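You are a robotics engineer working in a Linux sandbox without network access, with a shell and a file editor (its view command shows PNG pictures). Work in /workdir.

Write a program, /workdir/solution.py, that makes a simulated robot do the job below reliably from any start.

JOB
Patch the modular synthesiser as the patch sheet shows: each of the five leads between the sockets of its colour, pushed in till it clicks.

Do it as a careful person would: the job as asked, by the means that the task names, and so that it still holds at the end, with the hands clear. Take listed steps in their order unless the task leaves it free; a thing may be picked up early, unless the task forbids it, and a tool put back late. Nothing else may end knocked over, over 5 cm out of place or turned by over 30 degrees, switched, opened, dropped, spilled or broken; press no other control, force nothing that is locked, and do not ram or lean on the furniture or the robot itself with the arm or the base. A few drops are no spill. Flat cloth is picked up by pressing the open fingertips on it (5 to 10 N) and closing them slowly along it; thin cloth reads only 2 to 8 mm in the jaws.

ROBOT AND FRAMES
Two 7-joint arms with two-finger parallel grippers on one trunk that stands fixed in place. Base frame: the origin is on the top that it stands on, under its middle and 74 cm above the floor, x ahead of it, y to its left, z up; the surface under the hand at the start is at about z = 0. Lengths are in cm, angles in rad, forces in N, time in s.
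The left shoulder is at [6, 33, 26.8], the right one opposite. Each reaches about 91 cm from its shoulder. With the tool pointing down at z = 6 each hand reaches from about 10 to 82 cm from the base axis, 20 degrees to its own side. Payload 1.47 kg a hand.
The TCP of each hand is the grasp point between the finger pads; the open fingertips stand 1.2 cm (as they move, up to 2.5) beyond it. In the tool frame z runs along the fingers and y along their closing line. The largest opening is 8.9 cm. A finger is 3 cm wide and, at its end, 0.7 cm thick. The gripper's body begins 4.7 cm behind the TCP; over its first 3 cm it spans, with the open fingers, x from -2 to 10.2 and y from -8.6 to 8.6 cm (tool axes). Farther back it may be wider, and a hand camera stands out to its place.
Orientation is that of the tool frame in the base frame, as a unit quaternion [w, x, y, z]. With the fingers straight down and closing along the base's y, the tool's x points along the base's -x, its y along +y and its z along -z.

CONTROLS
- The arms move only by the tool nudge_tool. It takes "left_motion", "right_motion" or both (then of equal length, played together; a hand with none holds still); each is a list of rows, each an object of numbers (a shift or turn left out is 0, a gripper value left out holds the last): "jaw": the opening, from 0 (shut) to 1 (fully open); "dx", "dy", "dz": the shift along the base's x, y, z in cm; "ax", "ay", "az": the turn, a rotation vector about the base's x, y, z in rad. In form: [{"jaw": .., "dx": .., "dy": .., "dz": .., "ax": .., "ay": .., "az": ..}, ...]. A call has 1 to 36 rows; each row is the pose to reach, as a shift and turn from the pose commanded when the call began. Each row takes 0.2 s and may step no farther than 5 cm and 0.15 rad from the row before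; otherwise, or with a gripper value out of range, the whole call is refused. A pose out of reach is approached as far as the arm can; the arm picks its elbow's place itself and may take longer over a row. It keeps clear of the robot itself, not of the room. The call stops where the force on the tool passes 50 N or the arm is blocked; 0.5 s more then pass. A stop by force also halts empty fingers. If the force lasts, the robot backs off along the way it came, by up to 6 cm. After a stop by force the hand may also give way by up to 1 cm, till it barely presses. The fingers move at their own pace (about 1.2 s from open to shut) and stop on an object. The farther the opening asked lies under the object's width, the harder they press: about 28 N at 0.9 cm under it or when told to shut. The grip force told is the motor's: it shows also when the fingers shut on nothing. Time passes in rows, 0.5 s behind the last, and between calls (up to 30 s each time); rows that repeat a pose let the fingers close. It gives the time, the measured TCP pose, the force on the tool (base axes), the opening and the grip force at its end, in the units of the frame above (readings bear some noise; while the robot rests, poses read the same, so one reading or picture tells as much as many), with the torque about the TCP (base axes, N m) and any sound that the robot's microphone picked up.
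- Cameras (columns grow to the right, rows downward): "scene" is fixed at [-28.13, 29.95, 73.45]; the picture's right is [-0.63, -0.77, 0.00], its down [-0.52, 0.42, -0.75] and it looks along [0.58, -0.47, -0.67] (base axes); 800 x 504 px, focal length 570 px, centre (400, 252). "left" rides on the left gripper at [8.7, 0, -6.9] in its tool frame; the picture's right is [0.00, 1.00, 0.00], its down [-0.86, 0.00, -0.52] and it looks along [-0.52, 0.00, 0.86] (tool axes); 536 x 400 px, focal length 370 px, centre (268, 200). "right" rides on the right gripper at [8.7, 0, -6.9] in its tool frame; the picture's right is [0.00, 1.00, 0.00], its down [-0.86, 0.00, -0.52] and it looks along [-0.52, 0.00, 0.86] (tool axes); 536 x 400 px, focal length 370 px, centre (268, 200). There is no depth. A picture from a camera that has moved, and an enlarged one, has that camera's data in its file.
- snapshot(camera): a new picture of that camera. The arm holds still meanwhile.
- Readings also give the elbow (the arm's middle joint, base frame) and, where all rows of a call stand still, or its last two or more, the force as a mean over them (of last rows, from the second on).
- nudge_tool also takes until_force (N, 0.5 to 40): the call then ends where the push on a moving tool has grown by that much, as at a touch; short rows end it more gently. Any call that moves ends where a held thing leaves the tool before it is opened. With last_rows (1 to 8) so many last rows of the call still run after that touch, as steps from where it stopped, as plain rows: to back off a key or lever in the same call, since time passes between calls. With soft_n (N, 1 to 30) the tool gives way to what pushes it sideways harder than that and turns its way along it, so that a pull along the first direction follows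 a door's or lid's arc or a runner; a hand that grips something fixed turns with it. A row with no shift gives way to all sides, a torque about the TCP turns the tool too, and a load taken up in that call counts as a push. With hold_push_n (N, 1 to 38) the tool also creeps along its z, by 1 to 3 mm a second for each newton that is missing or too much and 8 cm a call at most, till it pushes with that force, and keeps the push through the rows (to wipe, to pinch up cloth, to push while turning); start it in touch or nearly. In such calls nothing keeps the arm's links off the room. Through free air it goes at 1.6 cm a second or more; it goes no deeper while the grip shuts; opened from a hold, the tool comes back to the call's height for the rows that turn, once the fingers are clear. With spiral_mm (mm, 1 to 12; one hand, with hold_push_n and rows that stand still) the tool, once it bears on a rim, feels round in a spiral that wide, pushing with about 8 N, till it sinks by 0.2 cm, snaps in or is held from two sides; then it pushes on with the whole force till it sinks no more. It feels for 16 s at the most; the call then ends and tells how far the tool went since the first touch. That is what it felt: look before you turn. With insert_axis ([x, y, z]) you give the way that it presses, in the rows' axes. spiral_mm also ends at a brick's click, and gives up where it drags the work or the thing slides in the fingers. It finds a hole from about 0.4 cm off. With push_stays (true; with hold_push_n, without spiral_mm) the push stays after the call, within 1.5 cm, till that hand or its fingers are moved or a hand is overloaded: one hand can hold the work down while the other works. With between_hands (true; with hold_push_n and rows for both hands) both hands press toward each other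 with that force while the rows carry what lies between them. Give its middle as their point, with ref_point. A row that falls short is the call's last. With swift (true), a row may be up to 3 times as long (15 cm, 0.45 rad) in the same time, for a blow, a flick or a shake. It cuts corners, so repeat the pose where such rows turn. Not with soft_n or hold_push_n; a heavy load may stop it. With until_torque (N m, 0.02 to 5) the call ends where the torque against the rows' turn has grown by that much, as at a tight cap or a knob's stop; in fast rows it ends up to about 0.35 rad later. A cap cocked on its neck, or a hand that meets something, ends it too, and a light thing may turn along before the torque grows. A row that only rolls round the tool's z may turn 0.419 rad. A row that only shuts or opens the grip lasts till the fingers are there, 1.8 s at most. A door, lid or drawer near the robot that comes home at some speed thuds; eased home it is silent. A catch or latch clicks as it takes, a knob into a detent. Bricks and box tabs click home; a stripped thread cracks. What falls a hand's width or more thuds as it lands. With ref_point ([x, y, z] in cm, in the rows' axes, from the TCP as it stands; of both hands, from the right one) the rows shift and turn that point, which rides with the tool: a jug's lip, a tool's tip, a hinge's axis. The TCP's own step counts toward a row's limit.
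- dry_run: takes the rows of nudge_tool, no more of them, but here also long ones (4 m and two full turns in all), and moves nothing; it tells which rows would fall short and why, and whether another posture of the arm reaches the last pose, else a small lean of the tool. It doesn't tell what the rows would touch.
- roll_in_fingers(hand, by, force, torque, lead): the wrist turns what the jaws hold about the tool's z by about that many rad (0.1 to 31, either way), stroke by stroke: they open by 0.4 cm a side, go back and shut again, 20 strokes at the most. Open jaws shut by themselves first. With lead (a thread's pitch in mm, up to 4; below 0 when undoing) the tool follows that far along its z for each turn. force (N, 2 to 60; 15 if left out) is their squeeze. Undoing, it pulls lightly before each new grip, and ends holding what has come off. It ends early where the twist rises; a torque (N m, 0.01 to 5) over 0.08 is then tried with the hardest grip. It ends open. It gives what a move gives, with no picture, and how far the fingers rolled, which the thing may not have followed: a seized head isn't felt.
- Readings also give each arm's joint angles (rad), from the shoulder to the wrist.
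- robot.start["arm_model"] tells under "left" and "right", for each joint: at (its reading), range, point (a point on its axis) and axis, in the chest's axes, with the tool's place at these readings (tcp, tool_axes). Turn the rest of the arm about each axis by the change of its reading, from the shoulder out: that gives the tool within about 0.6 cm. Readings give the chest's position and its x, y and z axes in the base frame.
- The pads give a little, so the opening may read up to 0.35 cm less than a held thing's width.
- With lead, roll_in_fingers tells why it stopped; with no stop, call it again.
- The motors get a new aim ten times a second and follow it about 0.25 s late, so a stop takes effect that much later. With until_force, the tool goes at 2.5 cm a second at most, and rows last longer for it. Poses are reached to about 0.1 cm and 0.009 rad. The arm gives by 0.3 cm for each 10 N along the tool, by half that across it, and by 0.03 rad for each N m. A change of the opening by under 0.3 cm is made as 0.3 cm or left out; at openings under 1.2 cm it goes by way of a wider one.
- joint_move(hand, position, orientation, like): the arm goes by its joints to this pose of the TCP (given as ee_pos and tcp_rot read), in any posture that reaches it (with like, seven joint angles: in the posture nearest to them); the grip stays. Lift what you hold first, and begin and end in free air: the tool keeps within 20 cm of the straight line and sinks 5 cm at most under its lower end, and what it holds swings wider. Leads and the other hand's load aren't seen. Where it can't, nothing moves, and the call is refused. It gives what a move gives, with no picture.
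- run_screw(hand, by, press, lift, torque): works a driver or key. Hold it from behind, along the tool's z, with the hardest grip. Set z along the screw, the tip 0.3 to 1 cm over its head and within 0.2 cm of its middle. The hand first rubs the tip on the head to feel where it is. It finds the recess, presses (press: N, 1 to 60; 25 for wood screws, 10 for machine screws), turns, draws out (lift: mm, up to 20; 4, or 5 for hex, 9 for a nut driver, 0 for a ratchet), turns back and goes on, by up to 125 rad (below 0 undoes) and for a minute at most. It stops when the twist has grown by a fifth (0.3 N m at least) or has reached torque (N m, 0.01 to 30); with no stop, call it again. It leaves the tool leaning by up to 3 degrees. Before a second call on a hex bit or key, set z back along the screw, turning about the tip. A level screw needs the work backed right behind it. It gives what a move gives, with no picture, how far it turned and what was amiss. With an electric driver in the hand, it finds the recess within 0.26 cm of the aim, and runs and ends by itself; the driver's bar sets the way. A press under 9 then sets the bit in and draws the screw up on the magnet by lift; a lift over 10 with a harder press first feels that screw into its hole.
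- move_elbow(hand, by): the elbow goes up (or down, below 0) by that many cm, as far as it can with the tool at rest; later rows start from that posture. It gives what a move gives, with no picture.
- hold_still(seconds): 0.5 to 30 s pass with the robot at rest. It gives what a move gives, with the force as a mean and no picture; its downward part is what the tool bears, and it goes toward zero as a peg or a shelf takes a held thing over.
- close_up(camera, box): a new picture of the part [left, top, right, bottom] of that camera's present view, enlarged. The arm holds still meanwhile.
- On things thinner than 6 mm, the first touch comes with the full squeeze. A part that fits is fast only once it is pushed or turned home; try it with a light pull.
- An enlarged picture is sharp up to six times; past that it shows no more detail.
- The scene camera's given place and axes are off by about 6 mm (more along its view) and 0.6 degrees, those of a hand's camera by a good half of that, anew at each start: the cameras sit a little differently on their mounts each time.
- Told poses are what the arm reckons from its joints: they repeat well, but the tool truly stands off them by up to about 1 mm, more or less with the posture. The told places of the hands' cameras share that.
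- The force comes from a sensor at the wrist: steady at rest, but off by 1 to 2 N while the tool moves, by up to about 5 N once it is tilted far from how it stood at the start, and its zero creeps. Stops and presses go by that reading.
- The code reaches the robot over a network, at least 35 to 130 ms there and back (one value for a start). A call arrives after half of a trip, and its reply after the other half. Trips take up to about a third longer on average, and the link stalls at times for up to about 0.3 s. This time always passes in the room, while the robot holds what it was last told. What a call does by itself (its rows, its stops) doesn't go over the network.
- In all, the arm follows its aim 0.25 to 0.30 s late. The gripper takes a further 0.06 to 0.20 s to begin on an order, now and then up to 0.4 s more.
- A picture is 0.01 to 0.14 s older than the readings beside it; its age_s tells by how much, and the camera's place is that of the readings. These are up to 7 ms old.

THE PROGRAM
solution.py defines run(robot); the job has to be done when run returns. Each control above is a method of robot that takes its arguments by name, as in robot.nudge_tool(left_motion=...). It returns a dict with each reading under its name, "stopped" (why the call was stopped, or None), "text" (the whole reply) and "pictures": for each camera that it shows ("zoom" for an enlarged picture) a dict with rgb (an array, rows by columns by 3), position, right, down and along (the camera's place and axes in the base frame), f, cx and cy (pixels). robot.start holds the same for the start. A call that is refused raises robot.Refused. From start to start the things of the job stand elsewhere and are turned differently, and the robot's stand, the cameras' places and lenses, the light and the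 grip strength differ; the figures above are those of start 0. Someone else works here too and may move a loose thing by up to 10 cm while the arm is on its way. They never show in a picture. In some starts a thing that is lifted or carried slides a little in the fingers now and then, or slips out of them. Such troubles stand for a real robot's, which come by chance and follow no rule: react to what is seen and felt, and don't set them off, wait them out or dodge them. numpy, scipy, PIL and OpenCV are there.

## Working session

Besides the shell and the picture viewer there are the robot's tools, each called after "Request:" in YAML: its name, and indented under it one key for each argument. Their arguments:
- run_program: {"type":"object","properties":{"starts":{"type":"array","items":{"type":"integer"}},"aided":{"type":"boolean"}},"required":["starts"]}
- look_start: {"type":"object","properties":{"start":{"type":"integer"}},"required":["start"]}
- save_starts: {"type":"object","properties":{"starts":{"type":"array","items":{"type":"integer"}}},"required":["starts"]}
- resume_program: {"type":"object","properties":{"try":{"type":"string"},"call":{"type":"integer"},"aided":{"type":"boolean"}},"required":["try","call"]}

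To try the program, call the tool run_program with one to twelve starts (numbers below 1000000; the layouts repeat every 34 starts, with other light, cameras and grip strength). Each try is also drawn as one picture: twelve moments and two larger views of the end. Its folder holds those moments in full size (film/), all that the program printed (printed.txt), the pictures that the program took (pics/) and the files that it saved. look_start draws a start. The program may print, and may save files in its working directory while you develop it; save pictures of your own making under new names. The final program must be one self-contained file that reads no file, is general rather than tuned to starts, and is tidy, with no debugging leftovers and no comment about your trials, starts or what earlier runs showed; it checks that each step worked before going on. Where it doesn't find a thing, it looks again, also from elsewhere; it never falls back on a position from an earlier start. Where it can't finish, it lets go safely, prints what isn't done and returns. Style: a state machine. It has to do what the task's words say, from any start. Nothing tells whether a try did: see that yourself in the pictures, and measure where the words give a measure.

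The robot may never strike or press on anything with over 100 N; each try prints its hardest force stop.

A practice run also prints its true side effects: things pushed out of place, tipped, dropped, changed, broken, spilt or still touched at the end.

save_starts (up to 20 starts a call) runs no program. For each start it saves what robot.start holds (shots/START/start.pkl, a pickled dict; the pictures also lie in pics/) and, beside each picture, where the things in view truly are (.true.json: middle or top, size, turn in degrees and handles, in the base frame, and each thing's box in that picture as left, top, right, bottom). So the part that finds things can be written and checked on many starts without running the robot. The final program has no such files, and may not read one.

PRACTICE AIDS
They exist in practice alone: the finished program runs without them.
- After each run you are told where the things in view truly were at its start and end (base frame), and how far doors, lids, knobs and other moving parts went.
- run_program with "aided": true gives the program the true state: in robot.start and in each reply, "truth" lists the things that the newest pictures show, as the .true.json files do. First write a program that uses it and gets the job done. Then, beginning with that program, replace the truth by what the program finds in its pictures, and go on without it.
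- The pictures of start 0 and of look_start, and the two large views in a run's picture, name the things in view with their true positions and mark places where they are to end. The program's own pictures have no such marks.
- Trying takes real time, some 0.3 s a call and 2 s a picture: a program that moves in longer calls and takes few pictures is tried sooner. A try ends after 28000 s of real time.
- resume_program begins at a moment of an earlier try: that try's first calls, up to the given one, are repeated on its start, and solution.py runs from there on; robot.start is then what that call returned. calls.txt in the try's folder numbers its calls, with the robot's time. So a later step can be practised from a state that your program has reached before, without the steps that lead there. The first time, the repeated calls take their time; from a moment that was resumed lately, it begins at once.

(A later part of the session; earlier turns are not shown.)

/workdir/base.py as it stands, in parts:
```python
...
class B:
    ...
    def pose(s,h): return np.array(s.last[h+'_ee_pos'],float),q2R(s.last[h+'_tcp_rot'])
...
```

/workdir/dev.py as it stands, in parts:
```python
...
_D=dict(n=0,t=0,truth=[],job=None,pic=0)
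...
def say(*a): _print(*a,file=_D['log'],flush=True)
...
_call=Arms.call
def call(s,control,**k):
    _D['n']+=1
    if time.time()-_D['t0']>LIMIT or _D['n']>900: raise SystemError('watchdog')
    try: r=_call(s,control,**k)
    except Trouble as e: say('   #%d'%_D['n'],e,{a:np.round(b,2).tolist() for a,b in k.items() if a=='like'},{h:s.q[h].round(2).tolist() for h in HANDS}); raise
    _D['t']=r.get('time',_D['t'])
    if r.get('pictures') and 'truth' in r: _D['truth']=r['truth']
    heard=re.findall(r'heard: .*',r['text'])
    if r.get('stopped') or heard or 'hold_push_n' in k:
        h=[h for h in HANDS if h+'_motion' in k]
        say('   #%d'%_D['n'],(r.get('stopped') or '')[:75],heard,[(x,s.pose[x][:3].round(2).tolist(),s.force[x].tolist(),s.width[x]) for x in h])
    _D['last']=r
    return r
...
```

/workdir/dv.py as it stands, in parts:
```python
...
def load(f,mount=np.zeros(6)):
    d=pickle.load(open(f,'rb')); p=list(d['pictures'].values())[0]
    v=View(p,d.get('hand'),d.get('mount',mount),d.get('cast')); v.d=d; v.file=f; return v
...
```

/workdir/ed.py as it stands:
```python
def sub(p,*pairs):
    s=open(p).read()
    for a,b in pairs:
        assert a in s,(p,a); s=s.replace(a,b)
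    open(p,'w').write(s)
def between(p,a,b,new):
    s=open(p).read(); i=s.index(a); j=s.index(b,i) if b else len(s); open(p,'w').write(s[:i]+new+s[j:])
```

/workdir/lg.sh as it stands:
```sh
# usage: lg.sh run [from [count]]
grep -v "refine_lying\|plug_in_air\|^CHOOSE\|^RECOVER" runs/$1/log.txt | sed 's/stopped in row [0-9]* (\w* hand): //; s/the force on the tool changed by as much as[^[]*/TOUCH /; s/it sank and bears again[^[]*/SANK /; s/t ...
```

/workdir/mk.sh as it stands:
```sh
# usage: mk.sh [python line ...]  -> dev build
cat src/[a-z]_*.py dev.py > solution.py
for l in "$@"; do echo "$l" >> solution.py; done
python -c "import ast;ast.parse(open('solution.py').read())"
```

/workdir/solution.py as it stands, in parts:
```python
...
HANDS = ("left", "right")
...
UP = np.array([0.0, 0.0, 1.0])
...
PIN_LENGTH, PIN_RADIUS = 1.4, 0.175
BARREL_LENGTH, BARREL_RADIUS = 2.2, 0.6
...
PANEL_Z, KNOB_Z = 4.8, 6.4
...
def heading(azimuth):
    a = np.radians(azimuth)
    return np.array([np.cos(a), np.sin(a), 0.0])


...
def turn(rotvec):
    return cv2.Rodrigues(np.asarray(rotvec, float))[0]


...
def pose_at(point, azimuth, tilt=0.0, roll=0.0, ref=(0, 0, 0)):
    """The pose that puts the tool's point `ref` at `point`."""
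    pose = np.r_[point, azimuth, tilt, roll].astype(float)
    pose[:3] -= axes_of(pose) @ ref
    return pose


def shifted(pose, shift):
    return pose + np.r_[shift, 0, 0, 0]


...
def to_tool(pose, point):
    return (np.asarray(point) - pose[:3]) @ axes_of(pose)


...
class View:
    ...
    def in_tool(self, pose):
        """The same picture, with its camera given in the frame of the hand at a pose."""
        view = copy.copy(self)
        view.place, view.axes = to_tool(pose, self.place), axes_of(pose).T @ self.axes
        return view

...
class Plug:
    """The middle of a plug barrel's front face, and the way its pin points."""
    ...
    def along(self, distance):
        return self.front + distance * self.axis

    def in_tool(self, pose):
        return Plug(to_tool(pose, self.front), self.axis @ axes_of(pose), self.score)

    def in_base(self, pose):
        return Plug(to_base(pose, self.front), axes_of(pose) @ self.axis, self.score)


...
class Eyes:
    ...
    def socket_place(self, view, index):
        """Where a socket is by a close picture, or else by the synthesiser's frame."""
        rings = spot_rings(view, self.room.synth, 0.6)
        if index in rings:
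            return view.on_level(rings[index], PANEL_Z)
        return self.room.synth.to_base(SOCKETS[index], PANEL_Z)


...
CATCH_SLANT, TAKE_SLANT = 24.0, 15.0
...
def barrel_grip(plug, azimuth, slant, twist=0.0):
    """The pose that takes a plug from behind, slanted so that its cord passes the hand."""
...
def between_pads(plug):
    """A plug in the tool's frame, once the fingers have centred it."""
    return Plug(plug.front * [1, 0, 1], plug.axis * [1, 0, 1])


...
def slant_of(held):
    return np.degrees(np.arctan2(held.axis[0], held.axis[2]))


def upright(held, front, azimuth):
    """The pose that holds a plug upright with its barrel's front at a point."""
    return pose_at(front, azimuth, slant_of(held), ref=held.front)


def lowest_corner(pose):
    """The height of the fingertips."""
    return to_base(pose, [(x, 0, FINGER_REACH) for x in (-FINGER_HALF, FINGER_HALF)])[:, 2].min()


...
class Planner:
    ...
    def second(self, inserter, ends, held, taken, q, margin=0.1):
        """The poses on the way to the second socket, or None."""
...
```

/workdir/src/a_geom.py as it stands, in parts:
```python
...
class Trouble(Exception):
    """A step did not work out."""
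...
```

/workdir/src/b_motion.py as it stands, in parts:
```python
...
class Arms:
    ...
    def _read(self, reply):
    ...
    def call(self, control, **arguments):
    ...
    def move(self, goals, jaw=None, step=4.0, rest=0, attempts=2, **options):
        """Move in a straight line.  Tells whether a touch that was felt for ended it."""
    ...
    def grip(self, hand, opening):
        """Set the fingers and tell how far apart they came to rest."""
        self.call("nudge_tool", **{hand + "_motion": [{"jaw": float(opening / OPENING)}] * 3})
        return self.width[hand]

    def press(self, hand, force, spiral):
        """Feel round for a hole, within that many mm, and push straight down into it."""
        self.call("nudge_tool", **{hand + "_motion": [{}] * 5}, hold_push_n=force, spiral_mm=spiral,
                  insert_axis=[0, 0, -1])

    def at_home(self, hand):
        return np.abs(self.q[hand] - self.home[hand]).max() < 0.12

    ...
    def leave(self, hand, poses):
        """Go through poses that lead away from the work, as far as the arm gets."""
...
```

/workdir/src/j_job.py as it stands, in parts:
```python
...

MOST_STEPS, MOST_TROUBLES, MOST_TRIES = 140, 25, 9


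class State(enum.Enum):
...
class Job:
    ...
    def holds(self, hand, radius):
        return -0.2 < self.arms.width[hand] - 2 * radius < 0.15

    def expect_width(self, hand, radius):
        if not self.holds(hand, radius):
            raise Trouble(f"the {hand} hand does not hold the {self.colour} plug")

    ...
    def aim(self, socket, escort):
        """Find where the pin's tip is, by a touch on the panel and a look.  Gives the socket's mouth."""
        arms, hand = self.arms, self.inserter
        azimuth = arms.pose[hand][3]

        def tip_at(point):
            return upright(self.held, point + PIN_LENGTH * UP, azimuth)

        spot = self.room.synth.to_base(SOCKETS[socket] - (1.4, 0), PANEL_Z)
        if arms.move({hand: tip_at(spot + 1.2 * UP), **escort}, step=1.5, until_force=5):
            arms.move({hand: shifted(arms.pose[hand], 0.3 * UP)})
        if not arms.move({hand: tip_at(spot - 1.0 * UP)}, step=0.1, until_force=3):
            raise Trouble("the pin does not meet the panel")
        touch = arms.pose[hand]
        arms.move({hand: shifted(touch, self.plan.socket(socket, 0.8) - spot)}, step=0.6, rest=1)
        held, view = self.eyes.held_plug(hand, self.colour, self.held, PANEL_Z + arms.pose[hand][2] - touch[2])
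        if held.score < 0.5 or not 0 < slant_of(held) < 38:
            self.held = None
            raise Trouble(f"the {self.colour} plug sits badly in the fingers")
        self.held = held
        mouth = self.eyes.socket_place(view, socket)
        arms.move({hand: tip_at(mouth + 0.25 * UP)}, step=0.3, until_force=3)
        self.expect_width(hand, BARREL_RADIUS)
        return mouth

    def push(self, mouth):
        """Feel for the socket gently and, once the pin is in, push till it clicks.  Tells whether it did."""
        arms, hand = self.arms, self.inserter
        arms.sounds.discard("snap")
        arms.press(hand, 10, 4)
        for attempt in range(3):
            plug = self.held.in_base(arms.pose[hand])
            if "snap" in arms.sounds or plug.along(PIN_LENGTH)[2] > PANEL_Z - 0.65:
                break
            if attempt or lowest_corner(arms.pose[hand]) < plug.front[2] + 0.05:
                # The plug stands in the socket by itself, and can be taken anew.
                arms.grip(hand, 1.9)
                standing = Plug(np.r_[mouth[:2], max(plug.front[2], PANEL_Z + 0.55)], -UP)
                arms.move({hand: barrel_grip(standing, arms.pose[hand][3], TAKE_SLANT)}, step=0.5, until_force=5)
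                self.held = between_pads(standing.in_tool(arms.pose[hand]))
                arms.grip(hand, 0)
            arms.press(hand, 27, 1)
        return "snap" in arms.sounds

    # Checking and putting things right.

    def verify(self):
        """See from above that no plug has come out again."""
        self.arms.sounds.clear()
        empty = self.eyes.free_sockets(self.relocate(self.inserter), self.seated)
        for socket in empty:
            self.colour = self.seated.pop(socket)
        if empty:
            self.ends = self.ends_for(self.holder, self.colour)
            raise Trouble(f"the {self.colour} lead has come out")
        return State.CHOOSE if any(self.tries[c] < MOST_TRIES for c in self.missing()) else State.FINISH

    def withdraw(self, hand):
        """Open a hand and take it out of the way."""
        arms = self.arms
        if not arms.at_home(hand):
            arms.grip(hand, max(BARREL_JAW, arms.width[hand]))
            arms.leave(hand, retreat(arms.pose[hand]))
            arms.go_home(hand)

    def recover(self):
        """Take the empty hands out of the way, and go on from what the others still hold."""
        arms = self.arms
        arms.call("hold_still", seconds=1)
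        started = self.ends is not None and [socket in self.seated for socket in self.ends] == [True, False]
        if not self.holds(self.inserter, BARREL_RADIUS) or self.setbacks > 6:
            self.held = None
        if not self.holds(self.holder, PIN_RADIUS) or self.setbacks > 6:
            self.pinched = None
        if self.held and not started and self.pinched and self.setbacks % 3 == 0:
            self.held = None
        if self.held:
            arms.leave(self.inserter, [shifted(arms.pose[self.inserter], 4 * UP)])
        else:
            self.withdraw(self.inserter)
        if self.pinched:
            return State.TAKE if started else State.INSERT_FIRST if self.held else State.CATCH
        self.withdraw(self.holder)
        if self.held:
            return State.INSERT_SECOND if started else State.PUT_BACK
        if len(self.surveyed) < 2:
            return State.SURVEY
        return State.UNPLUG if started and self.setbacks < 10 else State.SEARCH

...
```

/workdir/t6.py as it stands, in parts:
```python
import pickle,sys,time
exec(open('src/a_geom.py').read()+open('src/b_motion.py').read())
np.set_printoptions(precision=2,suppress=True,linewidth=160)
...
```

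```bash
cd /workdir && cat > e.py <<'E'
from ed import *
sub('src/j_job.py',('''        mouth = self.eyes.socket_place(view, socket)
        arms.move({hand: tip_at(mouth + 0.25 * UP)}, step=0.3, until_force=3)
        self.expect_width(hand, BARREL_RADIUS)
        return mouth
''','''        return self.eyes.socket_place(view, socket)
'''),('held.score < 0.5 or','held.score < 0.52 or'))
between('src/j_job.py','    def push(self','    # Checking and putting','''    def push(self, mouth):
        """Push the plug in; where it binds, try it at another lean.  Tells whether it clicked."""
        arms, hand = self.arms, self.inserter
        azimuth = arms.pose[hand][3]
        arms.sounds.discard("snap")
        for lean, force in ((-0.5, 27), (-4, 30), (3, 30)):
            above = pose_at(mouth + 0.25 * UP, azimuth, slant_of(self.held) + lean, ref=self.held.along(PIN_LENGTH))
            arms.move({hand: above}, step=0.3, until_force=3)
            self.expect_width(hand, BARREL_RADIUS)
            arms.move({hand: shifted(above, -1.5 * UP)}, step=0.08, attempts=0, until_force=10)
            if self.depth() < ENTERED:
                arms.move({hand: shifted(arms.pose[hand], max(0, self.depth()) * UP)})
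                arms.feel_for_hole(hand)
            if self.depth() > ENTERED and "snap" not in arms.sounds:
                if lowest_corner(arms.pose[hand]) < self.held.in_base(arms.pose[hand]).front[2] + 0.05:
                    self.regrip()
                arms.move({hand: shifted(arms.pose[hand], -2 * UP)}, step=0.1, attempts=0, until_force=force)
            if "snap" in arms.sounds:
                return True
            arms.move({hand: shifted(arms.pose[hand], (max(0, self.depth()) + 0.4) * UP)}, step=0.5)
        return False

    def depth(self):
        """How far the held plug's tip is under the panel."""
        return PANEL_Z - self.held.in_base(self.arms.pose[self.inserter]).along(PIN_LENGTH)[2]

    def regrip(self):
        """Take a plug that stands half in its socket farther up, so that the fingers clear the panel."""
        arms, hand = self.arms, self.inserter
        standing = self.held.in_base(arms.pose[hand])
        arms.grip(hand, 1.9)
        arms.move({hand: barrel_grip(standing, arms.pose[hand][3], TAKE_SLANT)}, step=0.5, until_force=5)
        self.held = between_pads(standing.in_tool(arms.pose[hand]))
        arms.grip(hand, 0)

''')
sub('src/j_job.py',('MOST_STEPS, MOST_TROUBLES, MOST_TRIES = 140, 25, 9\n','MOST_STEPS, MOST_TROUBLES, MOST_TRIES = 140, 25, 9\nENTERED = 0.55  # a pin that is this deep is in its socket\n'))
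between('src/b_motion.py','    def press(self','    def at_home','''    def feel_for_hole(self, hand):
        """Press down gently and feel round till the tool sinks."""
        self.call("nudge_tool", **{hand + "_motion": [{}] * 5}, hold_push_n=10, spiral_mm=4, insert_axis=[0, 0, -1])

''')
E
python e.py; cat > x4.py <<'E'

def run(robot):
    _D['log']=open('log.txt','w'); t0=_D['t0']=time.time()
    j,_D['n']=pickle.load(open('/workdir/runs/019_start1/job120.pk','rb')); j.arms.robot=robot; j.arms._read(robot.start); _D['job']=j
    A=j.arms; h=j.inserter; sock=j.ends[1]; A.refused={h:[] for h in HANDS}
    def show(tag=''):
        r=_call(A,'snapshot',camera=h); p=A.pose[h]
        for t in r['truth']:
            if t['name']=='red mini plug' and np.linalg.norm(t['centre']-p[:3])<4.4: say('     plug',t['centre'],t['tilt'],'in hand',to_tool(p,t['centre']),'tool',p[3:])
    try:
        poses=j.plan.second(h,j.ends,j.held,j.seated,A.q)
        for p in poses[:2]: A.move({h:p},step=2)
        az=A.pose[h][3]
        mouth=j.aim(sock,{}); say('mouth',mouth); show(); true=j.held
        for off,lean in TRIALS:
            say('TRIAL',off,lean,'t',_D['t'])
            ax=turn(np.radians(lean)*np.array([0,1,0]))@true.axis
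            j.held=Plug(true.along(1.4)-1.4*ax,ax)
            A.move({h:upright(j.held,mouth+2.2*UP,az)},step=.5)
            ok=j.push(mouth+off[0]*heading(az)+off[1]*heading(az-90)); say('  ->',ok,'depth %.2f'%j.depth(),'t',_D['t'])
            A.move({h:shifted(A.pose[h],2.5*UP)},step=.5); show()
        say('real',time.time()-t0)
    except Exception: say(traceback.format_exc()[-900:])
TRIALS=[((0,0),0),((.1,0),0),((-.1,0),0),((0,.12),0),((-.2,0),0),((.25,0),0),((0,0),4),((0,0),-4),((0,0),7),((0,0),0)]
E
cat src/[a-z]_*.py dev.py x4.py > solution.py; sed -i "s/\[(x,s.pose\[x\]\[:3\].round(2).tolist(),s.force\[x\].tolist(),s.width\[x\]) for x in h\])/[(x,s.pose[x][:3].round(2).tolist(),s.force[x].tolist(),s.width[x]) for x in h],'d%.2f'%_D['job'].depth() if _D['job'].held and _D['job'].state.name[0]=='I' else '')/" dev.py; cat src/[a-z]_*.py dev.py x4.py > solution.py
```

```text
(no output)
```

Request:
resume_program:
  try: "019_start1"
  call: 120
  aided: true

```text
start 1: the program ran to its end; ended at 477 s after 102 calls; force stops 0; side effects: mini red b is still touched; picture: runs/024_start1/film.png
truly, at the start (base frame, cm): red mini lead middle [28.4, -29.1, 0.3]; red mini plug middle [18.9, -29.3, 0.6], turned -76.0 degrees; red mini plug middle [19.9, -33.4, 0.6], turned -76.0 degrees; yellow mini lead middle [32.8, 12.3, 0.3]; green mini lead middle [43.0, -49.0, 0.3]; green mini plug middle [34.2, -45.4, 0.6], turned -99.0 degrees; green mini plug middle [33.6, -49.6, 0.6], turned -99.0 degrees; blue mini lead middle [21.9, 21.8, 0.3]; white mini lead middle [40.7, 30.4, 0.3]; white mini plug middle [33.6, 36.6, 0.6], turned -119.0 degrees; white mini plug middle [31.6, 33.0, 0.6], turned -119.0 degrees; patch sheet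 middle [43.8, -13.7, 14.7], turned -89.0 degrees; filter knob middle [30.6, -15.9, 5.5], turned to 220.0 degrees (shut 0.0, open 300.0); noise knob middle [30.6, -20.9, 5.5], turned to 0.0 degrees (shut 0.0, open 300.0); envelope knob middle [30.6, -10.9, 5.5], turned to 70.0 degrees (shut 0.0, open 300.0); oscillator knob middle [30.6, -5.9, 5.5], turned to 150.0 degrees (shut 0.0, open 300.0)
truly, at the end (base frame, cm): red mini lead middle [27.5, 3.3, 15.8]; red mini plug middle [26.5, 4.1, 5.7], turned -155.0 degrees; red mini plug middle [26.6, -0.8, 8.2], turned 21.0 degrees; yellow mini lead middle [32.8, 12.3, 0.3]; green mini lead middle [43.0, -49.0, 0.3]; green mini plug middle [34.2, -45.4, 0.6], turned -99.0 degrees; green mini plug middle [33.6, -49.6, 0.6], turned -99.0 degrees; blue mini lead middle [21.9, 21.8, 0.3]; blue mini plug middle [12.5, 21.0, 0.6], turned -72.0 degrees; blue mini plug middle [13.8, 17.0, 0.6], turned -72.0 degrees; white mini lead middle [40.7, 30.4, 0.3]; white mini plug middle [31.6, 33.0, 0.6], turned -119.0 degrees; sequencer knob middle [30.5, -0.9, 5.5], turned to 190.0 degrees (shut 0.0, open 300.0); oscillator knob middle [30.6, -5.9, 5.5], turned to 150.0 degrees (shut 0.0, open 300.0); clock knob middle [30.5, 4.1, 5.5], turned to 110.0 degrees (shut 0.0, open 300.0); modular synthesiser middle [26.2, -8.4, 2.6], turned -90.0 degrees
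truly, parts that move: filter knob turns from 0 (shut) to 300 (open) degrees: 220 at the start, 220 to 220 on the way, 220 at the end; noise knob turns from 0 (shut) to 300 (open) degrees: 0 at the start, 0 to 0 on the way, 0 at the end; envelope knob turns from 0 (shut) to 300 (open) degrees: 70 at the start, 70 to 70 on the way, 70 at the end; oscillator knob turns from 0 (shut) to 300 (open) degrees: 150 at the start, 150 to 150 on the way, 150 at the end; sequencer knob turns from 0 (shut) to 300 (open) degrees: 190 at the start, 190 to 190 on the way, 190 at the end; clock knob turns from 0 (shut) to 300 (open) degrees: 110 at the start, 110 to 110 on the way, 110 at the end
```

```bash
cd /workdir; bash lg.sh 024_start1 1 90 | sed "s/\[('left', //"
```

```text
   #124 TOUCH [] [25.22, -1.71, 9.12], [0.4, -0.3, 0.5], 1.16)] d0.13
   #126 held_plug 0.70 [0.17 0.   2.98] [0.26 0.   0.97] err [ 0.12  0.02 -0.05] tilt 0/0
mouth [26.54 -0.96  4.8 ]
     plug [26.6, -1.0, 7.9] 0 in hand [-0.19 -0.02  2.17] tool [270.01  15.19  -0.08]
TRIAL (0, 0) 0 t 233.2
   #129 TOUCH [] [26.52, -1.58, 8.24], [0.3, -0.6, 0.2], 1.16)] d0.89
   #130 TOUCH ['heard: snap'] [26.57, -1.59, 7.71], [0.4, -0.6, 0.8], 1.16)] d1.41
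  -> True depth 1.41 t 243.8
   #131  ['heard: pop'] [26.54, -1.58, 10.22], [0.6, -0.4, -0.5], 1.16)] d-1.09
     plug [26.5, -0.9, 8.2] 1 in hand [-0.16  0.06  2.12] tool [269.64  14.22  -0.36]
TRIAL (0.1, 0) 0 t 245.7
   #134 TOUCH [] [26.54, -1.58, 8.22], [0.3, 0.2, 0.7], 1.16)] d0.91
   #135 TOUCH ['heard: snap'] [26.58, -1.59, 7.72], [0.7, 0.1, 1.2], 1.16)] d1.40
  -> True depth 1.40 t 256.3
   #136  ['heard: pop'] [26.52, -1.59, 10.22], [0.7, -0.2, -0.4], 1.16)] d-1.09
     plug [26.5, -0.9, 8.2] 1 in hand [-0.18  0.02  2.13] tool [270.27  14.14  -0.2 ]
TRIAL (-0.1, 0) 0 t 257.9
   #140 TOUCH ['heard: snap'] [26.56, -1.59, 7.71], [1.5, -3.8, -0.3], 1.16)] d1.42
  -> True depth 1.42 t 268.1
   #141  ['heard: pop'] [26.51, -1.4, 10.24], [0.8, -0.1, -0.3], 1.16)] d-1.11
     plug [26.5, -0.7, 8.2] 0 in hand [-0.16  0.02  2.15] tool [269.68  14.71  -0.04]
TRIAL (0, 0.12) 0 t 269.9
   #145 TOUCH ['heard: snap'] [26.55, -1.58, 7.69], [2.8, -1.3, 0.3], 1.16)] d1.44
  -> True depth 1.44 t 280.1
   #146  ['heard: pop'] [26.41, -1.5, 10.14], [0.4, -0.4, -0.5], 1.16)] d-1.01
     plug [26.4, -0.8, 8.2] 0 in hand [-0.19  0.    2.05] tool [269.9   14.46   0.18]
TRIAL (-0.2, 0) 0 t 281.9
   #149 TOUCH [] [26.47, -1.32, 9.09], [0.3, 0.0, 0.5], 1.16)] d0.03
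   #151 SANK [] [26.6, -1.61, 8.18], [0.1, -0.6, 0.8], 1.16)] d0.95
   #152 TOUCH ['heard: snap'] [26.64, -1.63, 7.72], [0.3, 0.0, 1.4], 1.16)] d1.40
  -> True depth 1.40 t 295.9
   #153  ['heard: pop'] [26.58, -1.6, 10.22], [0.6, -0.5, -0.4], 1.16)] d-1.09
     plug [26.5, -0.9, 8.2] 1 in hand [-0.18  0.05  2.13] tool [269.82  14.38   0.76]
TRIAL (0.25, 0) 0 t 297.6
   #156 TOUCH [] [26.51, -1.79, 9.06], [0.3, 0.4, 0.2], 1.16)] d0.06
   #158 SANK [] [26.57, -1.61, 8.18], [0.2, -0.8, 1.0], 1.16)] d0.95
   #159 TOUCH ['heard: snap'] [26.58, -1.64, 7.71], [0.1, -0.2, 1.1], 1.16)] d1.41
  -> True depth 1.41 t 312.4
   #160  ['heard: pop'] [26.52, -1.63, 10.17], [0.6, -0.2, -0.3], 1.16)] d-1.04
     plug [26.5, -0.9, 8.2] 0 in hand [-0.21  0.03  2.09] tool [270.1   14.46  -0.18]
TRIAL (0, 0) 4 t 314.2
   #163 TOUCH [] [26.57, -1.86, 8.32], [1.2, -0.6, 0.7], 1.16)] d0.76
   #167 TOUCH ['heard: snap'] [26.59, -1.6, 7.76], [-0.5, 0.1, 0.8], 1.16)] d1.42
  -> True depth 1.42 t 328.9
   #168  ['heard: pop'] [26.61, -1.59, 10.24], [0.5, -0.3, -0.4], 1.16)] d-1.06
     plug [26.6, -0.9, 8.2] 2 in hand [-0.16  0.01  2.15] tool [269.74  14.38   0.11]
TRIAL (0, 0) -4 t 330.5
   #172 TOUCH ['heard: snap'] [26.57, -1.39, 7.74], [-0.1, -2.6, 0.1], 1.16)] d1.42
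  -> True depth 1.42 t 340.7
   #173  ['heard: pop'] [26.53, -1.15, 10.23], [0.3, -0.1, -0.3], 1.16)] d-1.07
     plug [26.5, -0.6, 8.2] 0 in hand [-0.17  0.03  2.1 ] tool [269.66  10.55   0.19]
TRIAL (0, 0) 7 t 342.3
   #176 TOUCH [] [26.58, -2.16, 8.69], [0.8, -0.3, 1.5], 1.16)] d0.34
   #178  [] [26.59, -2.25, 8.62], [3.4, -1.6, 5.0], 1.16)] d0.41
   #181 TOUCH [] [26.55, -2.02, 8.69], [1.5, -2.9, 1.4], 1.16)] d0.40
   #183 SANK [] [26.63, -2.07, 8.61], [-0.2, 0.1, 1.6], 1.16)] d0.47
   #186 TOUCH [] [26.58, -2.43, 8.66], [0.1, -2.0, 1.0], 1.16)] d0.29
   #188  [] [26.58, -2.66, 8.47], [2.2, 1.7, 7.7], 1.16)] d0.47
  -> False depth -0.07 t 407.0
     plug [26.5, -1.7, 9.8] 20 in hand [-0.2  -0.03  2.  ] tool [269.72  25.07   0.15]
TRIAL (0, 0) 0 t 408.6
   #193 TOUCH [] [26.51, -1.54, 9.0], [0.7, -0.3, -0.3], 1.16)] d0.13
   #195  [] [26.57, -1.61, 8.59], [-6.6, -11.4, 7.7], 1.16)] d0.55
   #199 TOUCH [] [26.53, -1.27, 8.98], [0.5, -0.3, 0.5], 1.16)] d0.17
   #201 SANK [] [26.72, -0.97, 8.69], [-0.3, 0.1, 2.0], 1.16)] d0.46
   #204 TOUCH [] [26.57, -1.85, 8.93], [0.7, -0.1, 0.3], 1.16)] d0.15
   #206 SANK [] [26.64, -1.44, 8.25], [1.3, -2.0, -0.2], 1.16)] d0.83
   #210 TOUCH ['heard: snap'] [26.62, -1.57, 7.7], [0.4, -0.3, 0.5], 1.16)] d1.55
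  -> True depth 1.55 t 474.8
   #211  ['heard: pop'] [26.63, -1.49, 10.16], [0.6, -0.6, -0.3], 1.16)] d-0.91
     plug [26.6, -0.8, 8.2] 1 in hand [-0.02  0.    2.08] tool [270.4   18.71   0.59]
real 466.88644552230835
```

```bash
cd /workdir && ls runs/024_start1 | head -20; grep -n "" runs/024_start1/calls.txt | sed -n '160,182p' | cut -c1-260
```

```text
calls.txt
film
film.png
log.txt
pics
printed.txt
solution.py
v126_insert_second_red.pkl
160:160 298.5 s nudge_tool
161:161 299.5 s nudge_tool
162:162 302.1 s nudge_tool
163:163 303.0 s nudge_tool
164:164 308.5 s nudge_tool
165:165 312.4 s nudge_tool
166:166 314.2 s nudge_tool
167:167 314.3 s snapshot
168:168 315.1 s nudge_tool
169:169 316.1 s nudge_tool
170:170 320.6 s nudge_tool
171:171 322.0 s nudge_tool
172:172 322.8 s nudge_tool
173:173 324.5 s nudge_tool
174:174 328.9 s nudge_tool
175:175 330.5 s nudge_tool
176:176 330.6 s snapshot
177:177 331.4 s nudge_tool
178:178 332.4 s nudge_tool
179:179 336.9 s nudge_tool
180:180 340.7 s nudge_tool
181:181 342.3 s nudge_tool
182:182 342.4 s snapshot
```

```bash
cd /workdir && cat > e.py <<'E'
from ed import *
between('src/j_job.py','    def push(self','    def depth(self','''    def push(self, mouth):
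        """Bring the pin gently into its socket, then push hard.  Tells whether it clicked."""
        arms, hand = self.arms, self.inserter
        slant = slant_of(self.held) + (-0.5, -4, 3)[self.setbacks % 3]
        above = pose_at(mouth + 0.25 * UP, arms.pose[hand][3], slant, ref=self.held.along(PIN_LENGTH))
        arms.move({hand: above}, step=0.3, until_force=3)
        self.expect_width(hand, BARREL_RADIUS)
        arms.sounds.discard("snap")
        arms.move({hand: shifted(above, -1.5 * UP)}, step=0.08, attempts=0, until_force=10)
        if self.depth() < ENTERED:
            arms.move({hand: shifted(arms.pose[hand], max(0, self.depth()) * UP)})
            arms.feel_for_hole(hand)
        for binds, force in enumerate((27, 32)):
            if "snap" in arms.sounds or self.depth() < ENTERED:
                break
            if binds or lowest_corner(arms.pose[hand]) < self.held.in_base(arms.pose[hand]).front[2] + 0.05:
                self.regrip()
            arms.move({hand: shifted(arms.pose[hand], -2 * UP)}, step=0.1, attempts=0, until_force=force)
        return "snap" in arms.sounds

''')
sub('src/j_job.py',('''        """Take a plug that stands half in its socket farther up, so that the fingers clear the panel."""''','''        """Let a plug that stands half in its socket right itself, and take it anew."""'''),
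('''        if not self.holds(self.inserter, BARREL_RADIUS) or self.setbacks > 6:
            self.held = None
''','''        if self.held and self.holds(self.inserter, BARREL_RADIUS):
            arms.leave(self.inserter, [shifted(arms.pose[self.inserter], 4 * UP)])
        else:
            self.held = None
        if self.held and (self.setbacks > 6 or not 0 < slant_of(self.held) < 38):
            self.held = None
'''),('''        if self.held:
            arms.leave(self.inserter, [shifted(arms.pose[self.inserter], 4 * UP)])
        else:
            self.withdraw(self.inserter)
''','''        if not self.held:
            self.withdraw(self.inserter)
'''),('''        if held.score < 0.52 or not 0 < slant_of(held) < 38:
            self.held = None
            raise Trouble(f"the {self.colour} plug sits badly in the fingers")
        self.held = held
''','''        if held.score > 0.52:
            self.held = held
        if held is not self.held or not 0 < slant_of(held) < 38:
            raise Trouble(f"the {self.colour} plug sits badly in the fingers")
'''))
E
python e.py; bash mk.sh "LIMIT=3000" "MAXTROUBLE=5"
```

```text
(no output)
```

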